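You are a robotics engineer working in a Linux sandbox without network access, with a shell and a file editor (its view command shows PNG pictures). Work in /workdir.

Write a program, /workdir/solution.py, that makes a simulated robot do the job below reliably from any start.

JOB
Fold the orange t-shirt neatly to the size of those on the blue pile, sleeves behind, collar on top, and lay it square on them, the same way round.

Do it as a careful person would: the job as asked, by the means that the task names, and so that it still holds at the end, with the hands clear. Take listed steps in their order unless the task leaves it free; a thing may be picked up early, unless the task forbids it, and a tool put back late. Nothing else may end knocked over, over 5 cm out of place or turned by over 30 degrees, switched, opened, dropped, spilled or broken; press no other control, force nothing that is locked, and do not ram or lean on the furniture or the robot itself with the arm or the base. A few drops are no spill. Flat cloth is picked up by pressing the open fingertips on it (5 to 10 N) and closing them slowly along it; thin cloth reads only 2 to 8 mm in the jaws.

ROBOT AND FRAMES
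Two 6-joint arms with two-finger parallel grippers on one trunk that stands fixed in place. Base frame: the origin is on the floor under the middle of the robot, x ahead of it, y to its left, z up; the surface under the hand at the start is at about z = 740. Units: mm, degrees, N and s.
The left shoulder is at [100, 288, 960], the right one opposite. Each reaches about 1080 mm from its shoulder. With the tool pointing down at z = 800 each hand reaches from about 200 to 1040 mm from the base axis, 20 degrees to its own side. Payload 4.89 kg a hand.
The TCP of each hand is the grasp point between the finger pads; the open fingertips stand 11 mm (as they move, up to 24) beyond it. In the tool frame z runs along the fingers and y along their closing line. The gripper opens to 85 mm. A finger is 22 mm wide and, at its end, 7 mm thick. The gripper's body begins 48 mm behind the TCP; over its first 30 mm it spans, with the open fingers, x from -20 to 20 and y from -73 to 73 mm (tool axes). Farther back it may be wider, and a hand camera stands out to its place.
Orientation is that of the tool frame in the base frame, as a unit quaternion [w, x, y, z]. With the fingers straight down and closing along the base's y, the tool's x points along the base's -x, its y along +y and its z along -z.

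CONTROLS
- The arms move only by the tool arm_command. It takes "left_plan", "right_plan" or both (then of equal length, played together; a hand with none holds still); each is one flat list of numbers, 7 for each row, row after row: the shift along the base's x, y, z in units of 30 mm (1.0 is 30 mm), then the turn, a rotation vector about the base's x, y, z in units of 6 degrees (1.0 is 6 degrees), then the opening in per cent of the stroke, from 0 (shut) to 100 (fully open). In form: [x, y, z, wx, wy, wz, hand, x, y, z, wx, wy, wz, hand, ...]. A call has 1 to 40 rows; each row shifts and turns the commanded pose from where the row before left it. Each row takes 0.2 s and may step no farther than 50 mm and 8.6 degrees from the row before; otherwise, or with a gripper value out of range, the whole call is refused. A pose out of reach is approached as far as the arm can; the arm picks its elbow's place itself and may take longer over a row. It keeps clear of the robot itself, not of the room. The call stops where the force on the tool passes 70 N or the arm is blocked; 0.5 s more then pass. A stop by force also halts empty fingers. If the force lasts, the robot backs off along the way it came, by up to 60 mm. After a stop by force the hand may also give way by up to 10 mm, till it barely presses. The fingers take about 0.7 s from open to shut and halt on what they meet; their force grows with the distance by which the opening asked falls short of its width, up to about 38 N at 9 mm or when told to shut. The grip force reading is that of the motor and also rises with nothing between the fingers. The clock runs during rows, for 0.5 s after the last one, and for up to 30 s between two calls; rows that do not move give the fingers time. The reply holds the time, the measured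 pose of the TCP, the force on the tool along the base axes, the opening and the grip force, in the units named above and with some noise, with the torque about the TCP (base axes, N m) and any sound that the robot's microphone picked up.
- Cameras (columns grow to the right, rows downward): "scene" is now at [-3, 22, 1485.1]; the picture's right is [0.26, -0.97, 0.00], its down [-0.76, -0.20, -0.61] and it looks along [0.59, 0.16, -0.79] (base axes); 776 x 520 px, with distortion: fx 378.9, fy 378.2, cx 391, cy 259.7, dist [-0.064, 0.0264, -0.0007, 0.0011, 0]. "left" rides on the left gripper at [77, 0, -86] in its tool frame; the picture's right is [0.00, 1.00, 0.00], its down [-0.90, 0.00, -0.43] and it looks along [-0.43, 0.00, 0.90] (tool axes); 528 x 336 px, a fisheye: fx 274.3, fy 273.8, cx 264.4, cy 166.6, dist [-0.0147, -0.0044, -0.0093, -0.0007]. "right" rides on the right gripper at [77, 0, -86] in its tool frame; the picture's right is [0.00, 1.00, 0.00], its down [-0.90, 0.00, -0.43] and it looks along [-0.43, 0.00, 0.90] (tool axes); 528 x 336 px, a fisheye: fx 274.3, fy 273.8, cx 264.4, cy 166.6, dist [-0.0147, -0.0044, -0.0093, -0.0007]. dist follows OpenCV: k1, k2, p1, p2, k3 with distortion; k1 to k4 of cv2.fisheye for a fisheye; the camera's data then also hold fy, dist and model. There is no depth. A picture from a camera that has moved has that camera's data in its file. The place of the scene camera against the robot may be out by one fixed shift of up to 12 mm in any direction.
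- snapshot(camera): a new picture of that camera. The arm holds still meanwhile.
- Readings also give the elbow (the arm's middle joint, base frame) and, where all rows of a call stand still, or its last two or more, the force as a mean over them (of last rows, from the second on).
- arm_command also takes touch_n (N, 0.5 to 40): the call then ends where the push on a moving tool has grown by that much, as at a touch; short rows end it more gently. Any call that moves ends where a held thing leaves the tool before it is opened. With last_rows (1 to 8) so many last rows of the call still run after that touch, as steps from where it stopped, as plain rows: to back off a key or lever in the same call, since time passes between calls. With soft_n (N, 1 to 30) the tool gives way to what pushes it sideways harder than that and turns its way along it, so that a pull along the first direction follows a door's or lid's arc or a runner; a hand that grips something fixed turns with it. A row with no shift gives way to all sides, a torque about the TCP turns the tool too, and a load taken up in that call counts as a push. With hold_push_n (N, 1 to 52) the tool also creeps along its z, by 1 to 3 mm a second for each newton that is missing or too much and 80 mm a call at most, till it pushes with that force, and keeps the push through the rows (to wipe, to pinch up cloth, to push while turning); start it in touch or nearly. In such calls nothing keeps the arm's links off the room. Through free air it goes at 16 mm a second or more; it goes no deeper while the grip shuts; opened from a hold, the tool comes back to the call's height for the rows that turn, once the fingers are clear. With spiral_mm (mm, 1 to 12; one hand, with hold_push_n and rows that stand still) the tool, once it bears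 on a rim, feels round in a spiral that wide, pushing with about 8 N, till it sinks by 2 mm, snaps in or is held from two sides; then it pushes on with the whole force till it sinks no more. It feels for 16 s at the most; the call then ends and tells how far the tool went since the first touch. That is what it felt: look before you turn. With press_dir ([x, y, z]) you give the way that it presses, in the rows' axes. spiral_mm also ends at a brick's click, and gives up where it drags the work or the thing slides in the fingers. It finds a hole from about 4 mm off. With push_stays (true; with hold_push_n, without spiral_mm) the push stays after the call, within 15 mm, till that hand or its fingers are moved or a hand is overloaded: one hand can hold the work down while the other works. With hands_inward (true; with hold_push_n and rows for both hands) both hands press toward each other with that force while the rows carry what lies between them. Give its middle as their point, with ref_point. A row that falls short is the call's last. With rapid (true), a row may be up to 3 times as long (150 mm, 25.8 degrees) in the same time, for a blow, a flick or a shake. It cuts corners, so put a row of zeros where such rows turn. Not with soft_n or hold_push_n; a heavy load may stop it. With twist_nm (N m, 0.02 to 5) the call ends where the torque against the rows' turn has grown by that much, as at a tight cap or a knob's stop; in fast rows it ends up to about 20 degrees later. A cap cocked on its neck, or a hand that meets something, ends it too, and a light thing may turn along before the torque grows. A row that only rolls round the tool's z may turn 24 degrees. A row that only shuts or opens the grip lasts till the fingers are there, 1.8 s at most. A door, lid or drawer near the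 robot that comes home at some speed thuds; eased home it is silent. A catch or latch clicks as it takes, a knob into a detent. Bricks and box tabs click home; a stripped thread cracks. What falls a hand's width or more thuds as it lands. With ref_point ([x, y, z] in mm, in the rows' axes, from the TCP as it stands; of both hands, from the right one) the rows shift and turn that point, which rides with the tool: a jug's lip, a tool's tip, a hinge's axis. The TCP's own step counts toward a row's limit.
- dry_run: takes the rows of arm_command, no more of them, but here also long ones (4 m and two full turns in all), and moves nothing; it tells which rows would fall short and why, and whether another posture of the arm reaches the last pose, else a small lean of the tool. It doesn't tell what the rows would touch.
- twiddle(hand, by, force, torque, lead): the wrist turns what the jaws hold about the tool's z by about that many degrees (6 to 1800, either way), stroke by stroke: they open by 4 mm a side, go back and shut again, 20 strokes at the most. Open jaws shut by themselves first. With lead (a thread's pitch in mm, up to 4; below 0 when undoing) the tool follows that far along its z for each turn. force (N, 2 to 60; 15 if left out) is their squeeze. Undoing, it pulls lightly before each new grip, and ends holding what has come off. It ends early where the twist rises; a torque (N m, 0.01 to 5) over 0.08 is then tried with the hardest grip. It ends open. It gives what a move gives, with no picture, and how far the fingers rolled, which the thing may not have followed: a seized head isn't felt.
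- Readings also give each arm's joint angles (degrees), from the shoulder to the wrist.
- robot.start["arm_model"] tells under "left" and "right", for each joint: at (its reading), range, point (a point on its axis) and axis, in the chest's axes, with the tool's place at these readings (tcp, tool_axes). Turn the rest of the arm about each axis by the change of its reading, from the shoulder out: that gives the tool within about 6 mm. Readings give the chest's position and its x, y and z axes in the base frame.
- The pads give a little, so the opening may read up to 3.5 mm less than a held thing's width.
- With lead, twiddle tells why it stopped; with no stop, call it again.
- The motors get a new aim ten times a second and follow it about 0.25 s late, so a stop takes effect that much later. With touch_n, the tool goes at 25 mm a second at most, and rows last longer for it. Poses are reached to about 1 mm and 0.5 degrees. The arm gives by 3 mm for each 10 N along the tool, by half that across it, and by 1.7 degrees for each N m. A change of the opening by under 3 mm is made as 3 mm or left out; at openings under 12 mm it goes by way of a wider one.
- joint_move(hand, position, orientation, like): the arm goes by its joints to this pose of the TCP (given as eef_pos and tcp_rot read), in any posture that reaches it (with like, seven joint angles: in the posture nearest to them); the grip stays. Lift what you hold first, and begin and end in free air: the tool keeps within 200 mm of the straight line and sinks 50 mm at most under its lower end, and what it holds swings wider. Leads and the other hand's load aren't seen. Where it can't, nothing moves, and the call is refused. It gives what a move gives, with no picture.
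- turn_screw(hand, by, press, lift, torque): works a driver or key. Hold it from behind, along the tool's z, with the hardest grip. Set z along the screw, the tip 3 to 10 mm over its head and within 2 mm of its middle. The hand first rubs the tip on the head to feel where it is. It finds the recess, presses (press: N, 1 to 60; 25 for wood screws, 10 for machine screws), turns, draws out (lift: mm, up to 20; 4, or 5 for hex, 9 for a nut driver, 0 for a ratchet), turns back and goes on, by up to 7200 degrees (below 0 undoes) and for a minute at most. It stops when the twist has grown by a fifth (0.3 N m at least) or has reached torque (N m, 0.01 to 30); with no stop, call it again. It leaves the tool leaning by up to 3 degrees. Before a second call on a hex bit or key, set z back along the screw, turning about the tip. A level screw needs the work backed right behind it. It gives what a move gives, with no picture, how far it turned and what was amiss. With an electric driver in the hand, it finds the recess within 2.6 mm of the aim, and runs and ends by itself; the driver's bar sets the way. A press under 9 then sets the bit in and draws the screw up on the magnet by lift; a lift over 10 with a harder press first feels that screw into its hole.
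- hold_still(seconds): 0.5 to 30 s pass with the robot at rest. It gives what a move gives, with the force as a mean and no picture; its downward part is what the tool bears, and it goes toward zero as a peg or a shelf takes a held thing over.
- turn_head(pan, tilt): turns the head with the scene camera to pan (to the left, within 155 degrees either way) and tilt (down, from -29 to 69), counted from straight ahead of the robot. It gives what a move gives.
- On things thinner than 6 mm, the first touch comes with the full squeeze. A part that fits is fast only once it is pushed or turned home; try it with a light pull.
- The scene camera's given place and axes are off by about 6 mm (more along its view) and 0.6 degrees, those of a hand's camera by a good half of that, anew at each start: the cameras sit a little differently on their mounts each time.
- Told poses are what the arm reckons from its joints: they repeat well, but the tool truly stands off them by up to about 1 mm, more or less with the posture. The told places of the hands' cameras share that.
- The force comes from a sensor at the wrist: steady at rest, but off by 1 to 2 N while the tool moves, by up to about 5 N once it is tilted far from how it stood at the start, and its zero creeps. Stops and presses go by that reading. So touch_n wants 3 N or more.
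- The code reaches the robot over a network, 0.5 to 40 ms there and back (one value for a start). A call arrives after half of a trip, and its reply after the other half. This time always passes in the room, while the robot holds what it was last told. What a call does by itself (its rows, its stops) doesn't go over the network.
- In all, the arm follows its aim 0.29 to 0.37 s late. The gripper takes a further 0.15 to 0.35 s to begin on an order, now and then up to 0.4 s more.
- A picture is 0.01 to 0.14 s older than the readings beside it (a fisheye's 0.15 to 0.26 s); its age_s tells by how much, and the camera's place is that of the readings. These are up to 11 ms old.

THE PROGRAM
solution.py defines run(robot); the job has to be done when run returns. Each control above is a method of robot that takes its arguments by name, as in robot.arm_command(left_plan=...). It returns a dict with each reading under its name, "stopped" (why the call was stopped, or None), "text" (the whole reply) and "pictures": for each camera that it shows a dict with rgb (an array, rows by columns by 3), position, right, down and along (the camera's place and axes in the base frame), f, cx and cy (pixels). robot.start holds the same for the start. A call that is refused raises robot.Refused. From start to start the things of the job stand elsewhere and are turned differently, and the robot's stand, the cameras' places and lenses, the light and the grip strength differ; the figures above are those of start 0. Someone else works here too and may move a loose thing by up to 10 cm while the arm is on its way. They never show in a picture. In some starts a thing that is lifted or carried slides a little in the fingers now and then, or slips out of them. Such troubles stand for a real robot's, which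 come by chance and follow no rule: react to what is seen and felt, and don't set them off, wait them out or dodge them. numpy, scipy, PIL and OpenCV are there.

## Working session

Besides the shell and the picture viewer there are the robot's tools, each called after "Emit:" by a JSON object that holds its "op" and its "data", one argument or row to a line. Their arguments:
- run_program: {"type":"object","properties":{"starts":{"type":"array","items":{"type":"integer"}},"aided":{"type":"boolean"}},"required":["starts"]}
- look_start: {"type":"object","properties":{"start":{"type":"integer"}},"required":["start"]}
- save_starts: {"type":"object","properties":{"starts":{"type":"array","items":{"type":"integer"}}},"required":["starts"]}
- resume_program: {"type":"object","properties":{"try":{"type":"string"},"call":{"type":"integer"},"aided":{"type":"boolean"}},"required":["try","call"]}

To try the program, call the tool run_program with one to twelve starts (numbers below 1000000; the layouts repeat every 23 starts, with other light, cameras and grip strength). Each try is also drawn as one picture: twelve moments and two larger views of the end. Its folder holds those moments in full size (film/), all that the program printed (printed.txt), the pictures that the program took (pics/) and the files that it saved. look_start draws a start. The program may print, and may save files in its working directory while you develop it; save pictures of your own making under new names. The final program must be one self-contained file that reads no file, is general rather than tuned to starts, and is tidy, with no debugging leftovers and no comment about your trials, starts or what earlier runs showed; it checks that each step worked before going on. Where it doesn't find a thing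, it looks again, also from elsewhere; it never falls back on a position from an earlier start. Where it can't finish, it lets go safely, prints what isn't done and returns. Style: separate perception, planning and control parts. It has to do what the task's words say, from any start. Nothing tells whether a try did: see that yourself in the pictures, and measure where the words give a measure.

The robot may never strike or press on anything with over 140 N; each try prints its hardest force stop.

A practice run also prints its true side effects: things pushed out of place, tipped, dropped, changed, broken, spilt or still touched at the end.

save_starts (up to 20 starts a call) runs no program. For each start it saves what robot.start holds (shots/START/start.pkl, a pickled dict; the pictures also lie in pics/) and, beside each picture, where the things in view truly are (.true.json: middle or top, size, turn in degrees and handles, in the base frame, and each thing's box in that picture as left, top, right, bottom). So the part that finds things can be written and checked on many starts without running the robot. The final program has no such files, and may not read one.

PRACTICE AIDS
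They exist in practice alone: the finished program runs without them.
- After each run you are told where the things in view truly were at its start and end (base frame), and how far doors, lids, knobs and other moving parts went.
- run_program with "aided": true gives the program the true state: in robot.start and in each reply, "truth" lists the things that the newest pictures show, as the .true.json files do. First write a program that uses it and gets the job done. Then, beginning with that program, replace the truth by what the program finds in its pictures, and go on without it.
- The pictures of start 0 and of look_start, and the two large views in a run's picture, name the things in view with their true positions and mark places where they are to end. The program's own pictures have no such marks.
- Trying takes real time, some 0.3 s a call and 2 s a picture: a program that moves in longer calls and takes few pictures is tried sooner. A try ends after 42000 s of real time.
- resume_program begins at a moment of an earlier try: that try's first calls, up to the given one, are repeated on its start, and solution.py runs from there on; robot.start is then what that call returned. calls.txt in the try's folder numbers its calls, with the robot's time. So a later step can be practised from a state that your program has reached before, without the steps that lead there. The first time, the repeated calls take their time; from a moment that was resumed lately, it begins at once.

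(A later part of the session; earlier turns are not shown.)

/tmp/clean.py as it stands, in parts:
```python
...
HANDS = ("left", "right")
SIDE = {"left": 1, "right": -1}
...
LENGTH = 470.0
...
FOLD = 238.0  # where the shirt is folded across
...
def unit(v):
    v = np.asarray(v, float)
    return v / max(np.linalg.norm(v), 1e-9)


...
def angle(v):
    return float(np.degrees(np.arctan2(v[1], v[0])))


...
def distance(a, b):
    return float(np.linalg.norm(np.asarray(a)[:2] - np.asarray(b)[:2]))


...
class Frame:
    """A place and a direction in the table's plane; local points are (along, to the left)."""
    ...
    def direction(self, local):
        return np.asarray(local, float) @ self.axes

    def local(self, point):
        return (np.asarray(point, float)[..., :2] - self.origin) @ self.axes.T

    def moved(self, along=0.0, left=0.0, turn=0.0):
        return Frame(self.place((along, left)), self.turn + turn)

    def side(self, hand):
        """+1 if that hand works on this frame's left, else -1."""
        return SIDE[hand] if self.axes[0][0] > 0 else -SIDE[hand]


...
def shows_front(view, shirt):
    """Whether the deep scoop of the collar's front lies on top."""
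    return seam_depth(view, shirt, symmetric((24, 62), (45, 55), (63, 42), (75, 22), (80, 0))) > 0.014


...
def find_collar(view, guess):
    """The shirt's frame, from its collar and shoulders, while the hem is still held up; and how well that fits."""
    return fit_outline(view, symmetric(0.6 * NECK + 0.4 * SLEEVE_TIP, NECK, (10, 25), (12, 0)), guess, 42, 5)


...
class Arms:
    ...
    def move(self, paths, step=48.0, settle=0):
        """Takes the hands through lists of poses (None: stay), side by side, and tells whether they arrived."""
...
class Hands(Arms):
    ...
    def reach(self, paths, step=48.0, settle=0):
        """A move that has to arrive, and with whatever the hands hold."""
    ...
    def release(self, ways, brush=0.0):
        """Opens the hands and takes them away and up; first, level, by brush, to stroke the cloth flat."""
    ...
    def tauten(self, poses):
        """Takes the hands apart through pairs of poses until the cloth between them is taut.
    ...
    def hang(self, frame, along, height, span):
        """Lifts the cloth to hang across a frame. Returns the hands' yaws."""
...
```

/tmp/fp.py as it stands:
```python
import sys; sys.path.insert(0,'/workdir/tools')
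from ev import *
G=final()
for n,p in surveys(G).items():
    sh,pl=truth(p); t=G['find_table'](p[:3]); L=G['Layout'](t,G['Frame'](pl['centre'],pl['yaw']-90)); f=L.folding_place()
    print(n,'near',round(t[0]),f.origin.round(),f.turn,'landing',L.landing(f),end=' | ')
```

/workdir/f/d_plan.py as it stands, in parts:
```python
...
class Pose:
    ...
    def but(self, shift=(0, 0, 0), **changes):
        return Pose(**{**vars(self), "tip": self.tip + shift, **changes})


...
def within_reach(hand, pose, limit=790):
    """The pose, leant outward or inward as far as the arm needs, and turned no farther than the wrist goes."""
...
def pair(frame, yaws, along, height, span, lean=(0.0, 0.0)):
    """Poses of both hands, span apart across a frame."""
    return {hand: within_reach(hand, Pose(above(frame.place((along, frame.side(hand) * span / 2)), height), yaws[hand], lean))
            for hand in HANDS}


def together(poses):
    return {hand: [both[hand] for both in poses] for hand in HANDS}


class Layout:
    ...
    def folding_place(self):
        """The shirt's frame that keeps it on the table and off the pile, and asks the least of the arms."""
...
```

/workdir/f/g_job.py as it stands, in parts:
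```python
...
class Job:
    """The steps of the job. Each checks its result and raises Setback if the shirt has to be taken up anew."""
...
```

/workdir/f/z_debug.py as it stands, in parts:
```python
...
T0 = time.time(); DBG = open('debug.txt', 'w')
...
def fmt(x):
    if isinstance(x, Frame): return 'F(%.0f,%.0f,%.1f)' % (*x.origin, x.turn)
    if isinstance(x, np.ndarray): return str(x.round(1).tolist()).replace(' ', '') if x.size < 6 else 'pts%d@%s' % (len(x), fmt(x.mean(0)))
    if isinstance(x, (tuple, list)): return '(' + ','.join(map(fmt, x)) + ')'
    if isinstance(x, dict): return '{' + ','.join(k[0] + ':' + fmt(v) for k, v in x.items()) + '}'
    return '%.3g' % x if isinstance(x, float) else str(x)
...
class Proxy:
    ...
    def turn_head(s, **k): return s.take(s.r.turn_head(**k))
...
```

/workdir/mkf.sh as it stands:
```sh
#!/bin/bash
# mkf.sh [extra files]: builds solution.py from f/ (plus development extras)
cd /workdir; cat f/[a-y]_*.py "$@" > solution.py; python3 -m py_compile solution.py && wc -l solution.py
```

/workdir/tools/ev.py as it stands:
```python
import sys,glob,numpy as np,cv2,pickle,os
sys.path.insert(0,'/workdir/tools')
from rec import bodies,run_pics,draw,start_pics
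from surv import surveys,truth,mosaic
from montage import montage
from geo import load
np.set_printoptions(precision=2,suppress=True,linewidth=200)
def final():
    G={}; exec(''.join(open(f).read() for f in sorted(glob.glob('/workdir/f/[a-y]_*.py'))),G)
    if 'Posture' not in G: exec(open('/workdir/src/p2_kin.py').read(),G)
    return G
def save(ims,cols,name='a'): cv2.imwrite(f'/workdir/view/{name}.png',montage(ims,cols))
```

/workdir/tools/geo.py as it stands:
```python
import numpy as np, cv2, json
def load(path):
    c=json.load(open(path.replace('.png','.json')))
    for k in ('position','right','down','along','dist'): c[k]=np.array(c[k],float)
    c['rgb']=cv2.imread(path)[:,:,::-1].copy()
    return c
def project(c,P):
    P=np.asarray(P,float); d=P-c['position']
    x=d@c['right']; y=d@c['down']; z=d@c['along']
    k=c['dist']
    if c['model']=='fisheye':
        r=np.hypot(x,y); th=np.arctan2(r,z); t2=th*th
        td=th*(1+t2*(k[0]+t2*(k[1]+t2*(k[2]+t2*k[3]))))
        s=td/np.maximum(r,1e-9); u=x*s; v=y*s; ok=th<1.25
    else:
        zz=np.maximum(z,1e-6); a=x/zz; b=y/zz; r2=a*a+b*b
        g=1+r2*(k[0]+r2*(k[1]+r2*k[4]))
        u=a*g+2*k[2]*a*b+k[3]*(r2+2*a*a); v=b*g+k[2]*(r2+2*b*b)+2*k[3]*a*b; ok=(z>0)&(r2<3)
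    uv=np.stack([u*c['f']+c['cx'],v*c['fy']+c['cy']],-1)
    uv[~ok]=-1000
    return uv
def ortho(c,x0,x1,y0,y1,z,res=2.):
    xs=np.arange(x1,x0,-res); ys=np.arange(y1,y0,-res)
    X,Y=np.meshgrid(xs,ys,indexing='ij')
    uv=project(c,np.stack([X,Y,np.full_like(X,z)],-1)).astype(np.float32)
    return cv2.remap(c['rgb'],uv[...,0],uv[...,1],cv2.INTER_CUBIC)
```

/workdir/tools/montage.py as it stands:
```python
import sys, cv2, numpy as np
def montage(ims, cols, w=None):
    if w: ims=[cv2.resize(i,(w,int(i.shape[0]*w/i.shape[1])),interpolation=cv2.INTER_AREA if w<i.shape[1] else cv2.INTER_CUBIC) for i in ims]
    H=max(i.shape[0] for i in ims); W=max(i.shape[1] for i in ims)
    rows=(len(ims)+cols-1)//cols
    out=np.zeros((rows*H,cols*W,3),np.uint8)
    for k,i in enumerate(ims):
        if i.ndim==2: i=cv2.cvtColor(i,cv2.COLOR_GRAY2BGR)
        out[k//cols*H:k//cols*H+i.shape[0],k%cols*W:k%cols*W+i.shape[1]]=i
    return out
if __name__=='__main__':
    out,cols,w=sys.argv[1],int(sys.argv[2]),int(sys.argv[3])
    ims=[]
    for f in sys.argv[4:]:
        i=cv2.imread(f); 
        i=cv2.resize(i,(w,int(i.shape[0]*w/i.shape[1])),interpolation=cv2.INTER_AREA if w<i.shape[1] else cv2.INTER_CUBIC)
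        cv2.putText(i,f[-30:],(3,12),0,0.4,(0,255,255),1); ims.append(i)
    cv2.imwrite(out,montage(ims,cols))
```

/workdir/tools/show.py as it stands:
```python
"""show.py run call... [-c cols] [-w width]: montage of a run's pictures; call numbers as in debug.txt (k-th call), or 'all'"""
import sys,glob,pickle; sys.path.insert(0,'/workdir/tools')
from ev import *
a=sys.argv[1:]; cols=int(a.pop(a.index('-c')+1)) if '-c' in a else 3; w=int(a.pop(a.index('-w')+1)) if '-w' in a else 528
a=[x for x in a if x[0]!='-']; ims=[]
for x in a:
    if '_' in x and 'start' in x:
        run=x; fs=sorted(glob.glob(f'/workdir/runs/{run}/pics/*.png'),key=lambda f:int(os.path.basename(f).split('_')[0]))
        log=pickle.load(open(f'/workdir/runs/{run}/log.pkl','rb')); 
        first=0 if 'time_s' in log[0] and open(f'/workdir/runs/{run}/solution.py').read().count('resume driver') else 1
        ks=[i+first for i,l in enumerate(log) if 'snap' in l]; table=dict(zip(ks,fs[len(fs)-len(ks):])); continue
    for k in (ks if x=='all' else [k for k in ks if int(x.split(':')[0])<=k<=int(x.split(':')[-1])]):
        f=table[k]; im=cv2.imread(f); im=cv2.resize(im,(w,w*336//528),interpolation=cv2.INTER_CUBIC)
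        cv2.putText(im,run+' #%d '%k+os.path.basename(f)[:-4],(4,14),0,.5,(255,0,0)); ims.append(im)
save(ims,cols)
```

View /workdir/view/a.png

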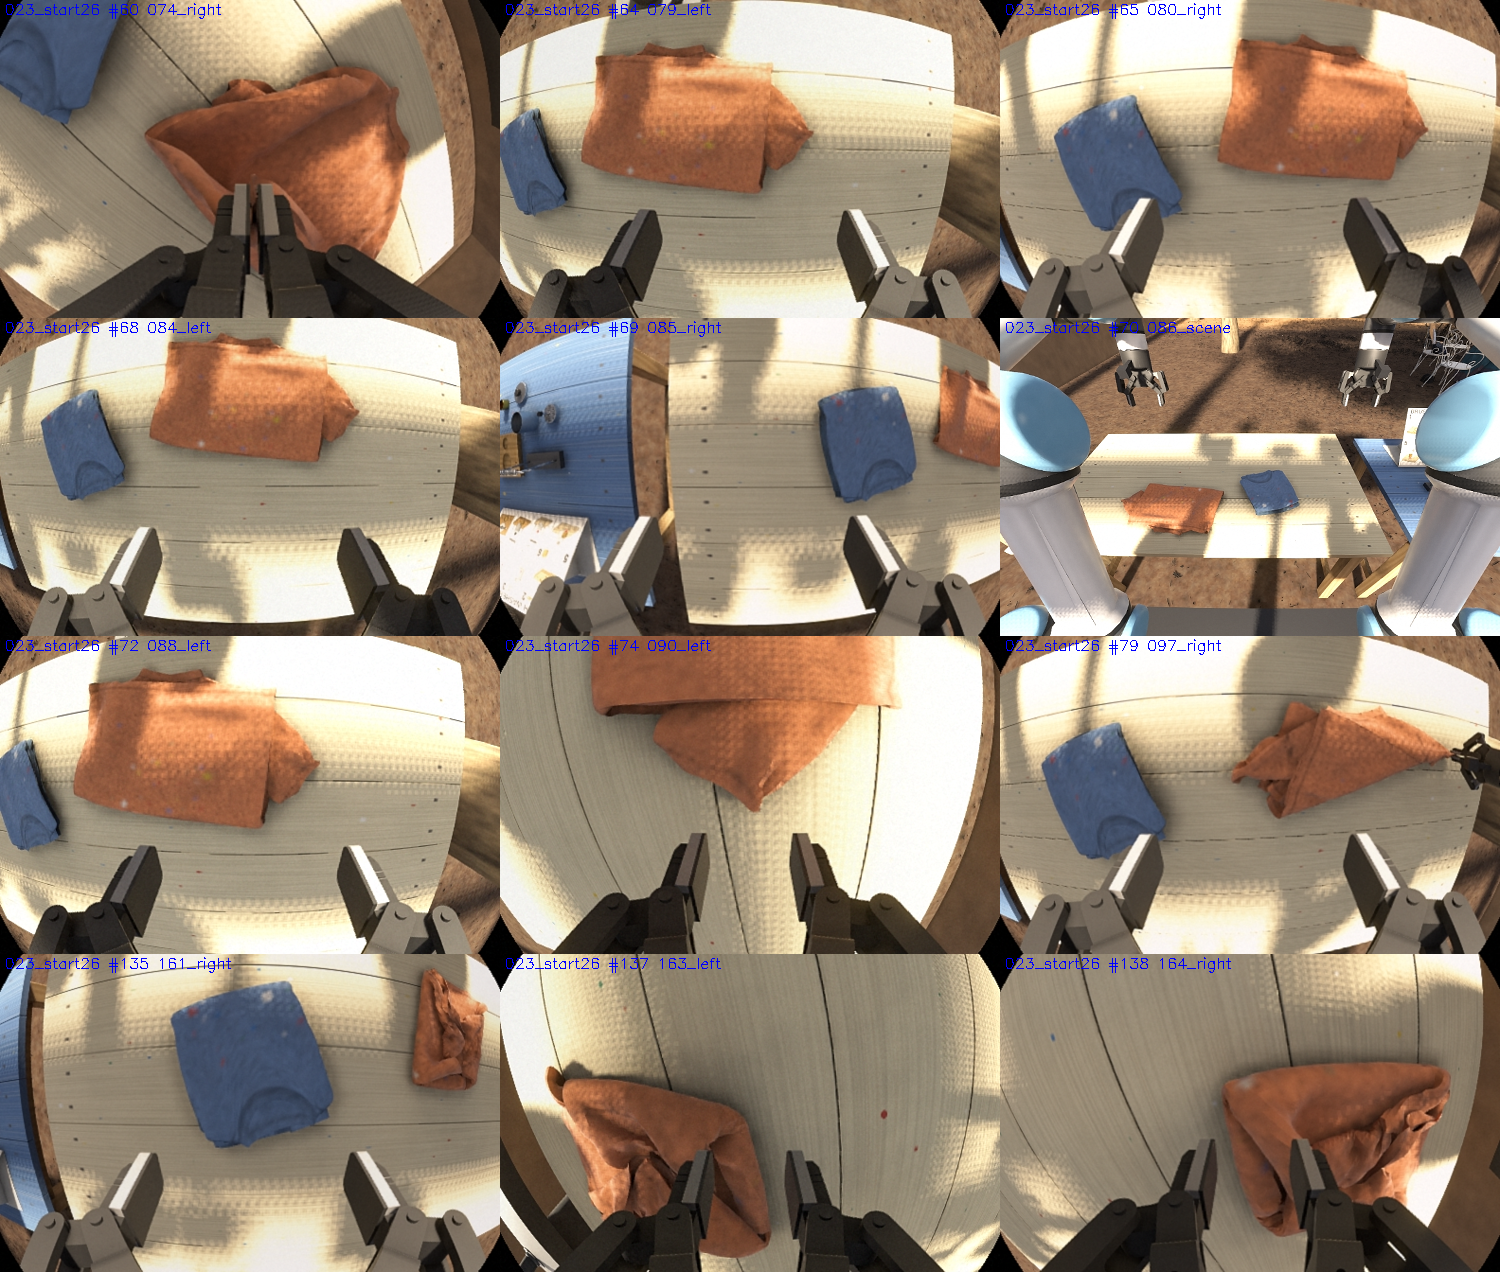

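```bash
cd /workdir && python3 /tmp/fp.py; echo; cat > x/lay1.py <<'EOF'


# ---- experiment: ways to lay the shirt by its hem
def variants(edge):
    noslip = ((0, 0, 464), (135, 0, 350), (290, 0, 200))
    def shifted(way, d): return tuple((a + d, l, h) for a, l, h in way)
    zig = ((-5, 0, 464), (75, 0, 400), (115, 45, 370), (150, -45, 340), (185, 45, 310), (220, -45, 280), (255, 45, 250), (290, -30, 220), (325, 0, 200))
    return dict(
        short=((0, 0, 464), (180, 0, 325), (315, 0, 200), (325, 0, 200)),
        edge=((edge - 110, 0, 464), (edge + 55, 0, 325), (205, 0, 200), (345, 0, 200)),
        edgelow=((edge - 70, 0, 464), (edge - 30, 0, 260), (edge + 120, 0, 170), (365, 0, 170)),
        edgehigh=((edge - 50, 0, 464), (edge + 10, 0, 330), (edge + 200, 0, 300), (300, 0, 270), (345, 0, 200)),
        zig=zig,
        diag=((-5, 150, 464), (105, 150, 380), (270, -30, 230), (335, 0, 200)),
        far=((edge + 35, 0, 464), (edge + 215, 0, 325), (edge + 390, 0, 200), (edge + 510, 0, 200)),
        far90=((edge + 30, 0, 464), (edge + 160, 0, 360), (edge + 415, 0, 200)),
        bounce=((0, 0, 464), (180, 0, 325), (315, 0, 200), (215, 0, 330), (335, 0, 200)))
def fold_in_half(self):
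    hands, place = self.hands, self.layout.folding_place()
    edge = (self.table[0] - place.origin[0]) / place.axes[0][0]
    V = variants(edge); free = self.layout.free
    span = max(hands.span(), 320) - 15
    yaws = hands.hang(place, -20, LENGTH + 40, span)
    steps, tension = hands.tauten([pair(place, yaws, -20, LENGTH + 40, span + 10 * k) for k in range(1, 6)])
    span += 10 * steps - np.clip(5 * (tension - 1), 0, 10); print('span', span, steps, tension, 'edge', edge)
    hands.turn_head(angle(place.origin), 38)
    def go(way, step=48, settle=0):
        return [pair(place.moved(left=l * free), yaws, a, h, span) for a, l, h in way]
    far = self.table[0] < 520
    order = ['edge', 'short', 'zig', 'short', 'edgelow', 'far90' if far else 'diag', 'edgehigh', 'far' if far else 'bounce', 'edge', 'zig', 'diag', 'edgelow', 'far90' if far else 'edgehigh']
    score = {}
    def one(name):
        way = V[name]
        hands.reach(together(go([(way[0][0] - 15, way[0][1], LENGTH + 40)])), 80, 2)
        hands.pictures('scene')
        back = way[-1][0] - 325 if name.startswith('far') else 0
        watch = {hand: within_reach(hand, pose.but(yaw=pose.yaw - 62 * place.side(hand), lean=(-9, -8 * SIDE[hand])))
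                 for hand, pose in pair(place, yaws, 180 + back, 160, span).items()}
        hands.move(together(go(way) + go([(255 + back, 0, 170)]) + [watch]), 48, 1)
        pictures = hands.pictures(*HANDS); hands.pictures('scene')
        for l in hands.robot.log[-3:]:
            T = l['truth']; T = (T['things'] if isinstance(T, dict) else T) or []
            t = [t for t in T if 'orange' in t['name']]
            if t: break
        t = t[0]; neck = place.local(t['neck']); tips = [place.local(c) - neck for c in t['own_corners'][2:]]
        wide = distance(*t['own_corners'][2:]); score.setdefault(name, []).append(wide)
        print('%-9s width %.0f neck' % (name, wide), fmt(neck), 'tips', fmt(tips), [c[2] - 740 for c in t['own_corners'][2:]], 'W%.0f' % (time.time() - T0))
        return pictures, wide, back
    for name in order:
        pictures, wide, back = one(name)
        if time.time() - T0 > 4200: break
    for _ in range(2):
        if wide > 475: break
        pictures, wide, back = one(max(score, key=lambda k: np.mean(score[k])))
    view = self.view(pictures); place = place.moved(back)
    collar, match = find_collar(view, place.moved(15))
    shirt = Frame(collar.origin, angle(place.place((325, 0)) - collar.origin)) if match > 0.5 else place.moved(15)
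    yaws, end = hands.yaws(shirt), 2 * FOLD - LENGTH + 30
    hands.reach(together([pair(shirt, yaws, along, height, span) for along, height in ((end + 90, 120), (end + 25, 55), (end, 14))]))
    hands.release({hand: unit(shirt.direction((-1, 2 * shirt.side(hand)))) for hand in HANDS})
    print('front', match > 0.5 and shows_front(view, collar), 'match', match)
    return shirt
Job.fold_in_half = fold_in_half
EOF
./mkf.sh f/z_debug.py x/lay1.py; for n in 1 4; do EASY=1 python3 tools/mock.py $n 2>&1 | tail -32 & done; wait
```

```text
0 near 292 [465. 319.] -10.0 landing -130 | 1 near 448 [498. 288.] -5.0 landing -20 | 2 near 498 [608.  82.] -5.0 landing -80 | 3 near 348 [425. 338.] -5.0 landing -40 | 4 near 598 [628.  11.] 0.0 landing -20 | 5 near 342 [565. 186.] -10.0 landing -170 | 6 near 448 [598.  71.] 0.0 landing -130 | 7 near 208 [705. -44.] 180.0 landing -170 | 8 near 208 [725. -82.] 180.0 landing -170 | 9 near 498 [608.  68.] 0.0 landing -90 | 10 near 202 [ 725. -295.] 180.0 landing -170 | 11 near 398 [588.  15.] 0.0 landing -170 | 12 near 248 [485. 253.] -5.0 landing -170 | 13 near 398 [588.  72.] 0.0 landing -170 | 14 near 298 [485. 100.] 0.0 landing -170 | 15 near 198 [445.   0.] 0.0 landing -170 | 16 near 248 [525. 186.] -5.0 landing -170 | 17 near 352 [565. 173.] -10.0 landing -170 | 18 near 148 [705. -45.] 180.0 landing -170 | 19 near 652 [682. 115.] 0.0 landing -20 | 20 near 258 [705.   0.] 180.0 landing -170 | 22 near 548 [578. 133.] 0.0 landing -20 | 
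1379 solution.py
#45 span 314.0 1 3.512846114800576 edge -50.19099187716737
#52 edge      width 269 neck [2.8,-48.9] tips ([24.3,146.7],[75.6,-117.9]) [2.0, 2.0] W5
#58 short     width 284 neck [1.4,-56.1] tips ([9.6,177.5],[108.2,-88.9]) [2.0, 2.0] W6
#64 zig       width 276 neck [-8.5,-45.9] tips ([23.8,163.7],[140.1,-87.1]) [2.0, 2.0] W7
#70 short     width 299 neck [-14.2,-50.4] tips ([22.1,171.6],[119.1,-111.0]) [2.0, 2.0] W7
#76 edgelow   width 238 neck [11.4,-33.1] tips ([13.2,147.7],[71.5,-83.1]) [2.0, 2.0] W8
#82 far90     width 294 neck [18.8,-36.5] tips ([22.1,160.5],[78.4,-127.7]) [2.0, 2.0] W9
#88 edgehigh  width 258 neck [42.0,-27.4] tips ([26.3,146.9],[104.1,-99.3]) [2.0, 2.0] W9
#94 far       width 307 neck [115.5,-41.1] tips ([27.1,161.0],[83.6,-141.2]) [2.0, 2.0] W10
#100 edge      width 258 neck [-2.6,-44.4] tips ([31.8,153.4],[84.0,-99.1]) [2.0, 2.0] W11
#106 zig       width 279 neck [-5.5,-46.6] tips ([16.6,166.1],[140.9,-84.0]) [2.0, 2.0] W12
#112 diag      width 262 neck [8.1,39.9] tips ([64.7,190.4],[90.5,-70.4]) [2.0, 2.0] W13
#118 edgelow   width 248 neck [75.5,-19.5] tips ([-15.7,111.1],[4.9,-136.1]) [2.0, 2.0] W13
#124 far90     width 274 neck [13.3,-55.0] tips ([29.6,178.3],[93.0,-88.2]) [2.0, 2.0] W14
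#130 far       width 315 neck [110.9,-57.5] tips ([32.1,183.5],[89.4,-126.7]) [2.0, 2.0] W15
#136 far       width 305 neck [114.8,-44.1] tips ([28.8,164.1],[85.2,-136.1]) [2.0, 2.0] W16
#138 front False match 0.9
#168 The shirt measures 244 by 215 mm and lies within 0 mm of the pile's edges.
END 1 t236 awake199 pics87 along -90.0 100.0 across -110.0 147.0 neck [-32.  74.] issues 0 pile moved [0. 0.]
#45 span 314.00726435749107 1 3.5000000000000004 edge -30.0
#52 edge      width 342 neck [7.5,-25.9] tips ([40.0,174.0],[110.0,-161.0]) [2.0, 2.0] W5
#58 short     width 308 neck [5.5,-29.9] tips ([50.0,172.0],[94.0,-133.0]) [2.0, 2.0] W6
#64 zig       width 267 neck [8.5,-23.9] tips ([52.0,155.0],[121.0,-103.0]) [2.0, 2.0] W7
#70 short     width 303 neck [3.5,-30.9] tips ([55.0,168.0],[98.0,-132.0]) [2.0, 2.0] W7
#76 edgelow   width 275 neck [58.5,-30.9] tips ([-11.0,155.0],[27.0,-117.0]) [2.0, 2.0] W8
#82 diag      width 283 neck [29.5,65.1] tips ([81.0,185.0],[73.0,-98.0]) [2.0, 2.0] W9
#88 edgehigh  width 311 neck [26.5,-28.9] tips ([44.0,153.0],[79.0,-156.0]) [2.0, 2.0] W9
#94 bounce    width 286 neck [12.5,-30.9] tips ([54.0,159.0],[100.0,-123.0]) [2.0, 2.0] W10
#100 edge      width 290 neck [26.5,-28.9] tips ([31.0,162.0],[56.0,-127.0]) [2.0, 2.0] W11
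#106 zig       width 279 neck [8.5,-20.9] tips ([46.0,163.0],[109.0,-109.0]) [2.0, 2.0] W12
#112 diag      width 277 neck [35.5,78.1] tips ([78.0,173.0],[63.0,-104.0]) [2.0, 2.0] W13
#118 edgelow   width 304 neck [2.5,-20.9] tips ([86.0,161.0],[104.0,-142.0]) [2.0, 2.0] W13
#124 edgehigh  width 319 neck [39.5,-13.9] tips ([39.0,138.0],[79.0,-178.0]) [2.0, 2.0] W14
#130 edge      width 333 neck [7.5,-24.9] tips ([78.0,190.0],[108.0,-142.0]) [2.0, 2.0] W15
#136 edge      width 308 neck [14.5,-35.9] tips ([41.0,168.0],[90.0,-136.0]) [2.0, 2.0] W16
#138 front False match 0.9
#178 The shirt measures 244 by 215 mm and lies within 0 mm of the pile's edges.
END 4 t272 awake216 pics88 along -119.0 114.0 across -101.0 98.0 neck [85. -3.] issues 0 pile moved [-1. -3.]
```

Emit:
{"op": "run_program", "data": {
  "starts": [47,50],
  "aided": true
}}

```text
start 47: the program ran to its end; ended at 142 s after 84 calls; force stops 0; side effects: pupil tee is still touched; picture: runs/024_start47/film.png
truly, at the start (base frame, mm): orange t-shirt middle [720.0, 133.0, 770.0], its own corners (two of the hem, then the upper outer ends) [[640.0, 142.0, 742.0], [712.0, 103.0, 745.0], [719.0, 46.0, 741.0], [653.0, 213.0, 741.0]], the middle of its top edge [821.0, 122.0, 749.0], 18% lying open; folded t-shirt middle [660.0, -137.0, 771.0], turned -71.0 degrees; folded t-shirt middle [662.0, -139.0, 750.0], turned -74.0 degrees
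truly, at the end (base frame, mm): orange t-shirt middle [571.0, 319.0, 746.0], its own corners (two of the hem, then the upper outer ends) [[757.0, 516.0, 742.0], [794.0, 182.0, 753.0], [468.0, 37.0, 751.0], [489.0, 508.0, 749.0]], the middle of its top edge [604.0, 284.0, 746.0], 65% lying open; folded t-shirt middle [660.0, -137.0, 771.0], turned -71.0 degrees; folded t-shirt middle [662.0, -139.0, 750.0], turned -74.0 degrees
#35 Setback: the cloth's tip is not where it was.
#56 Setback: the cloth's tip is not where it was.
#62 Setback: the cloth's tip is not where it was.
#83 Setback: the cloth's tip is not where it was.
#84 cut

start 50: the program ran to its end; ended at 280 s after 189 calls; force stops 0; side effects: tee pile was pushed out of place; picture: runs/024_start50/film.png
truly, at the start (base frame, mm): orange t-shirt middle [778.0, -47.0, 770.0], its own corners (two of the hem, then the upper outer ends) [[699.0, -37.0, 742.0], [771.0, -77.0, 745.0], [777.0, -134.0, 741.0], [712.0, 34.0, 741.0]], the middle of its top edge [880.0, -59.0, 749.0], 18% lying open; folded t-shirt middle [853.0, -417.0, 771.0], turned -111.0 degrees; folded t-shirt middle [848.0, -421.0, 750.0], turned -114.0 degrees
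truly, at the end (base frame, mm): orange t-shirt middle [681.0, -253.0, 797.0], its own corners (two of the hem, then the upper outer ends) [[809.0, -278.0, 783.0], [762.0, -307.0, 789.0], [669.0, -285.0, 794.0], [734.0, -262.0, 795.0]], the middle of its top edge [786.0, -314.0, 796.0], 25% lying open; folded t-shirt middle [707.0, -273.0, 771.0], turned -109.0 degrees; folded t-shirt middle [711.0, -284.0, 750.0], turned -111.0 degrees
#45 span 315.0 1 0.7990880174747819 edge -30.0
#52 edge      width 511 neck [34.5,-11.2] tips ([98.0,-259.0],[90.0,252.0]) [6.0, 4.0] W1360
#58 short     width 409 neck [20.5,-10.2] tips ([141.0,-185.0],[138.0,224.0]) [5.0, 2.0] W1542
#64 zig       width 407 neck [53.5,-20.2] tips ([151.0,-164.0],[140.0,243.0]) [1.0, 4.0] W1704
#70 short     width 366 neck [26.5,-9.2] tips ([131.0,-140.0],[126.0,226.0]) [1.0, 3.0] W1834
#76 edgelow   width 371 neck [26.5,-3.2] tips ([60.0,-177.0],[79.0,194.0]) [2.0, 16.0] W2014
#82 diag      width 298 neck [63.5,68.8] tips ([77.0,-127.0],[148.0,162.0]) [1.0, 15.0] W2169
#88 edgehigh  width 374 neck [71.5,-1.2] tips ([79.0,-185.0],[74.0,189.0]) [3.0, 15.0] W2329
#94 bounce    width 358 neck [47.5,0.8] tips ([93.0,-163.0],[80.0,195.0]) [3.0, 13.0] W2574
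#100 edge      width 388 neck [25.5,0.8] tips ([98.0,-191.0],[78.0,196.0]) [1.0, 12.0] W2824
#106 zig       width 342 neck [46.5,-10.2] tips ([110.0,-155.0],[103.0,187.0]) [2.0, 13.0] W3048
#112 diag      width 284 neck [58.5,73.8] tips ([86.0,-121.0],[150.0,156.0]) [2.0, 13.0] W3248
#118 edgelow   width 370 neck [24.5,-0.2] tips ([68.0,-196.0],[80.0,174.0]) [4.0, 12.0] W3450
#124 edgehigh  width 373 neck [70.5,2.8] tips ([81.0,-195.0],[80.0,178.0]) [4.0, 12.0] W3641
#130 edge      width 376 neck [22.5,0.8] tips ([108.0,-199.0],[78.0,176.0]) [1.0, 11.0] W3833
#136 edge      width 377 neck [22.5,-1.2] tips ([110.0,-198.0],[77.0,178.0]) [1.0, 11.0] W4023
#138 front False match 0.7528607249259949
#186 The shirt measures 213 by 203 mm and lies within 28 mm of the pile's edges.
#189 Setback: the shirt does not lie square on the pile.
#189 cut
```

```bash
cd /workdir; grep -v '^#' runs/024_start47/debug.txt | cut -c1-200 | head -60; python3 tools/show.py 024_start47 all -c 5 -w 380
```

```text
      truth [[640,142,742],[712,103,745],[719,46,741],[653,213,741]] neck [821.0, 122.0, 749.0] top 828.0
      find_table (448,1.29e+03,-608,798)
      find_pile [658.5,-137.2]
      seam_depth 0.00777
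      seam_depth 0.0604
      measure_pile F(658,-140,198.2)
      aim [637.1,214.1] [-2.2,-7.0]
      truth [[673,351,742],[508,209,750],[587,172,747],[592,597,755]] neck [645.0, 347.0, 765.0] top 783.0
      truth [[673,352,742],[508,209,750],[587,172,747],[592,597,754]] neck [645.0, 347.0, 765.0] top 783.0
      aim [592.7,187.1] [-7.3,1.5]
      truth [[754,522,742],[781,179,742],[472,50,752],[484,512,749]] neck [598.0, 292.0, 746.0] top 775.0
      find_skirt (F(305,321,364.6),0.679)
      find_sleeves {l:([477.7,526.8],[0.0,1.0]),r:([477.3,40.5],[-0.0,-1.0])}
      aim [477.3,57.5] [-36.8,-30.6]
>>> Setback: the cloth's tip is not where it was.
      truth [[532,326,751],[627,170,745],[495,146,757],[592,597,752]] neck [640.0, 346.0, 753.0] top 780.0
      truth [[532,326,751],[627,170,745],[495,146,757],[592,597,752]] neck [640.0, 345.0, 753.0] top 780.0
      aim [508.9,163.2] [-6.2,-1.1]
      truth [[758,511,742],[778,181,746],[472,38,759],[487,507,748]] neck [603.0, 283.0, 746.0] top 774.0
      find_skirt (F(314,299,366.9),0.676)
      find_sleeves {l:([477.9,520.4],[0.0,1.0]),r:([477.9,46.9],[-0.0,-1.0])}
      aim [477.9,63.9] [-30.0,-31.1]
      truth [[758,511,742],[778,181,746],[466,38,749],[487,507,748]] neck [603.0, 283.0, 746.0] top 774.0
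>>> Setback: the cloth's tip is not where it was.
      truth [[522,362,742],[680,286,741],[453,153,753],[597,597,754]] neck [627.0, 344.0, 766.0] top 784.0
      truth [[522,362,742],[680,286,741],[453,153,753],[597,597,754]] neck [627.0, 343.0, 766.0] top 784.0
>>> Setback: the cloth's tip is not where it was.
      truth [[516,346,744],[619,217,742],[480,149,755],[597,597,753]] neck [645.0, 367.0, 760.0] top 783.0
      truth [[516,346,744],[619,217,742],[480,149,755],[597,596,753]] neck [645.0, 367.0, 760.0] top 783.0
      aim [490.4,167.7] [-4.7,-2.3]
      truth [[757,516,742],[794,182,753],[475,38,758],[489,508,749]] neck [605.0, 285.0, 746.0] top 774.0
      find_skirt (F(315,308,366.6),0.637)
      find_sleeves {l:([478.0,521.4],[0.0,1.0]),r:([477.4,46.9],[-0.0,-1.0])}
      truth [[757,516,742],[794,182,753],[475,38,758],[489,508,749]] neck [605.0, 285.0, 746.0] top 775.0
      aim [477.4,63.9] [-30.7,-31.1]
      truth [[757,516,742],[794,182,753],[468,37,751],[489,508,749]] neck [604.0, 284.0, 746.0] top 774.0
>>> Setback: the cloth's tip is not where it was.
>>> cut
```

View /workdir/view/a.png

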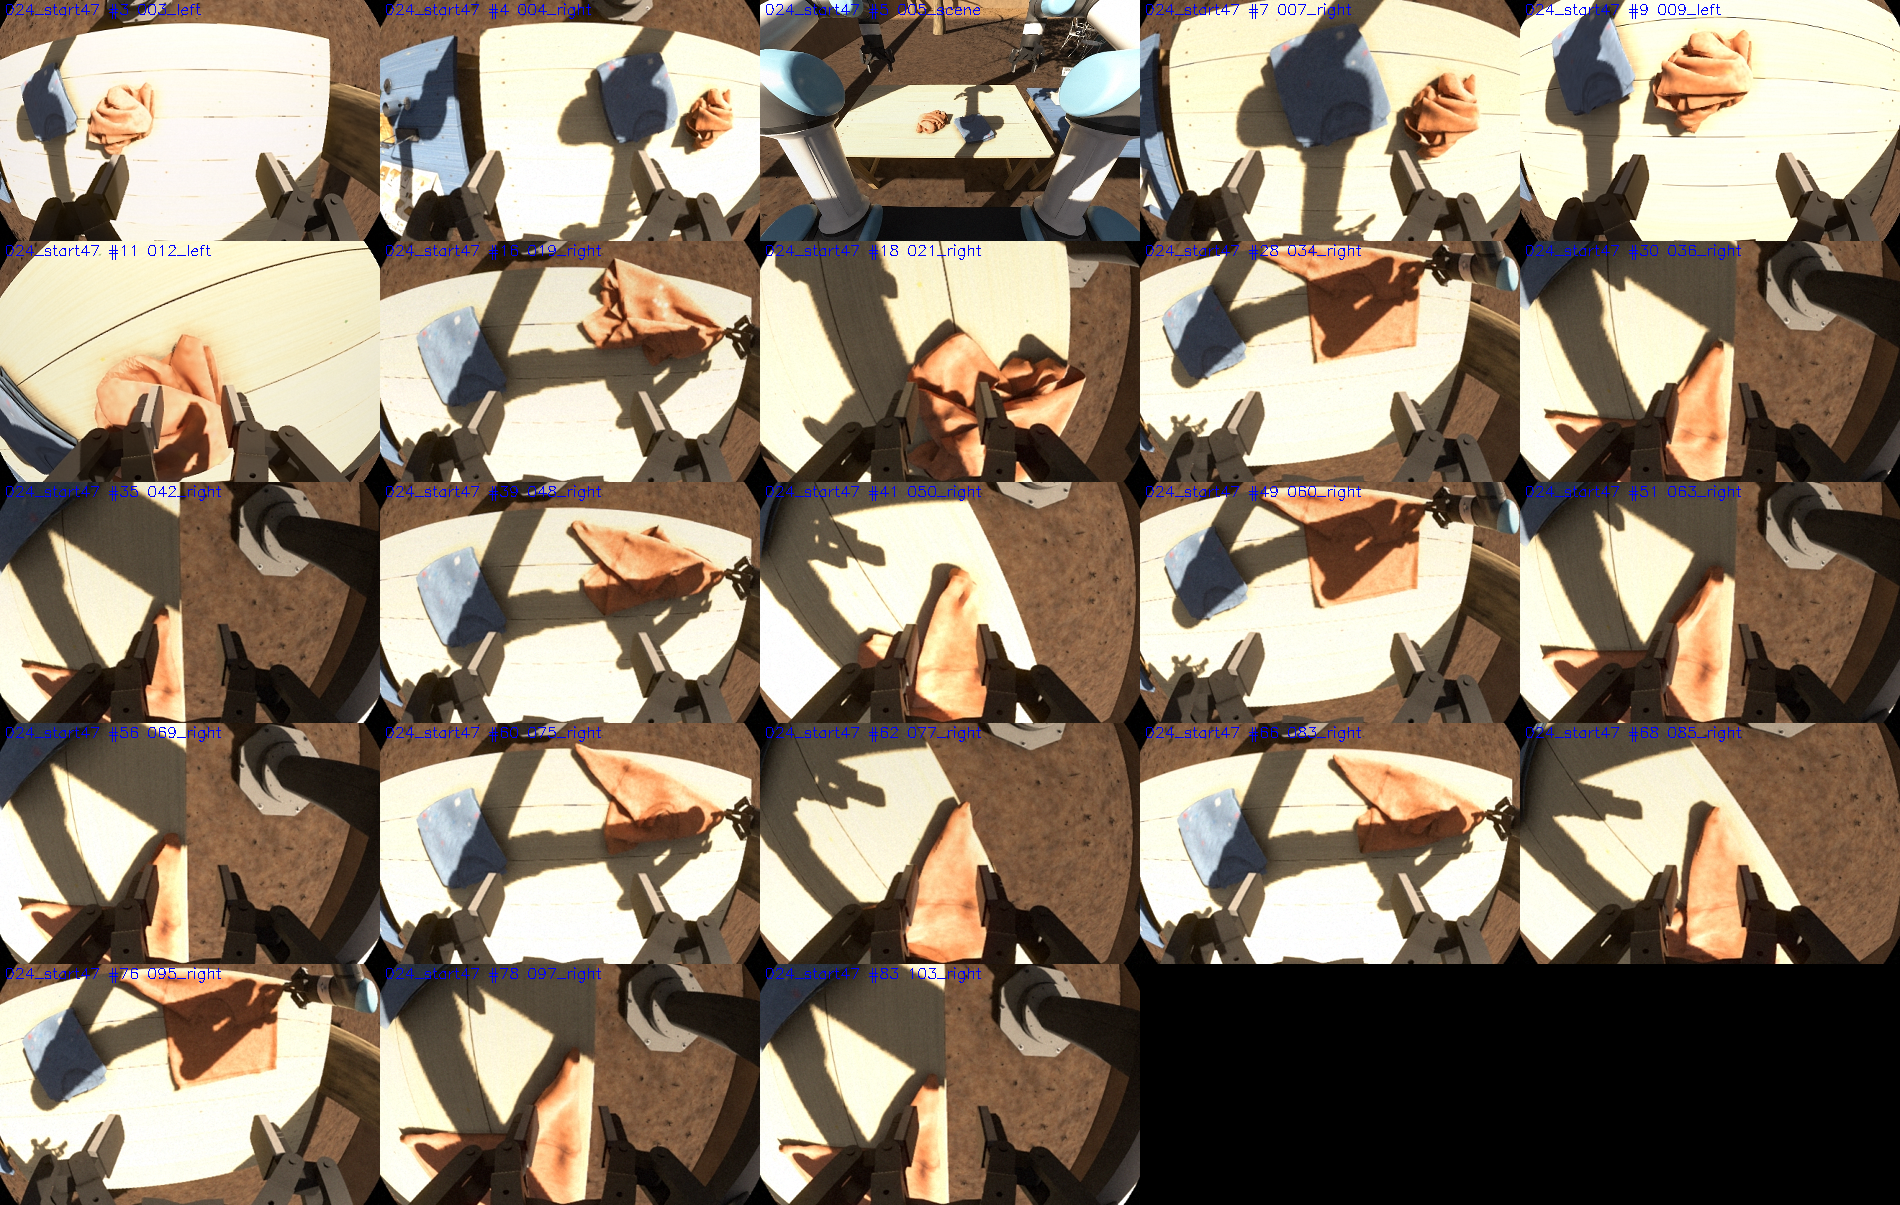

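```bash
cd /workdir && python3 - <<'EOF'
import sys; sys.path.insert(0,'tools')
from ev import *
import pickle
run='024_start50'
fs=sorted(glob.glob(f'runs/{run}/pics/*.png'),key=lambda f:int(os.path.basename(f).split('_')[0]))
log=pickle.load(open(f'runs/{run}/log.pkl','rb')); ks=[i+1 for i,l in enumerate(log) if 'snap' in l]; table=dict(zip(ks,fs[len(fs)-len(ks):]))
names='edge short zig short edgelow diag edgehigh bounce edge'.split(); ims=[]
for i,n in enumerate(names):
    for k in (48+6*i,52+6*i):
        im=cv2.imread(table[k]); 
        im=im[60:360,220:560]; im=cv2.resize(im,(340*3//2-60,300*3//2-60),interpolation=cv2.INTER_CUBIC); cv2.putText(im,n+' #%d'%k,(4,14),0,.5,(255,0,0)); ims.append(im)
save(ims[:16],4)
EOF
grep -n 'call\|#4[4-9]\|#5[0-9]' runs/024_start50/debug.txt | cut -c1-200 | head
```

```text
49:#44 fold_in_half/hang t61.9 W1134  | [612,167,1248] y-0 l0 F[0.2,-0.1,-0.8] w2.8 | [611,-140,1247] y0 l0 F[0.3,0.4,-0.1] w3.2
50:#45 fold_in_half/tauten t62.7 W1150  | [612,170,1249] y-0 l0 F[-0.3,-1.0,-0.7] w2.8 | [613,-145,1250] y0 l0 F[-0.2,1.1,-0.6] w3.2
52:#46 fold_in_half/turn_head t63.8 W1172  | [612,170,1249] y-0 l0 F[-0.6,-1.0,-0.6] w2.8 | [613,-145,1250] y0 l0 F[0.0,1.4,-0.8] w3.2
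53:#47 fold_in_half/one t65.2 W1198  | [478,171,1251] y0 l0 F[0.3,-0.5,-0.7] w2.8 | [477,-144,1250] y0 l0 F[0.4,0.8,-0.9] w3.2
55:#49 fold_in_half/one t71.8 W1352  | [813,170,900] y-62 l12 F[-0.5,-1.2,-0.3] w2.8 | [813,-145,901] y62 l12 F[0.2,1.6,0.0] w3.2
58:#53 fold_in_half/one t74.2 W1410  | [617,171,1250] y-0 l0 F[0.0,-0.7,-0.6] w2.8 | [617,-145,1250] y0 l0 F[0.4,1.1,-0.5] w3.2
60:#55 fold_in_half/one t79.8 W1535  | [813,170,900] y-62 l12 F[-0.4,-0.4,-0.4] w2.4 | [812,-143,900] y62 l12 F[0.2,1.5,0.0] w3.2
63:#59 fold_in_half/one t82.1 W1582  | [612,171,1249] y-0 l0 F[0.4,-0.7,-0.6] w2.8 | [613,-145,1250] y0 l0 F[0.1,1.2,-0.3] w3.2
```

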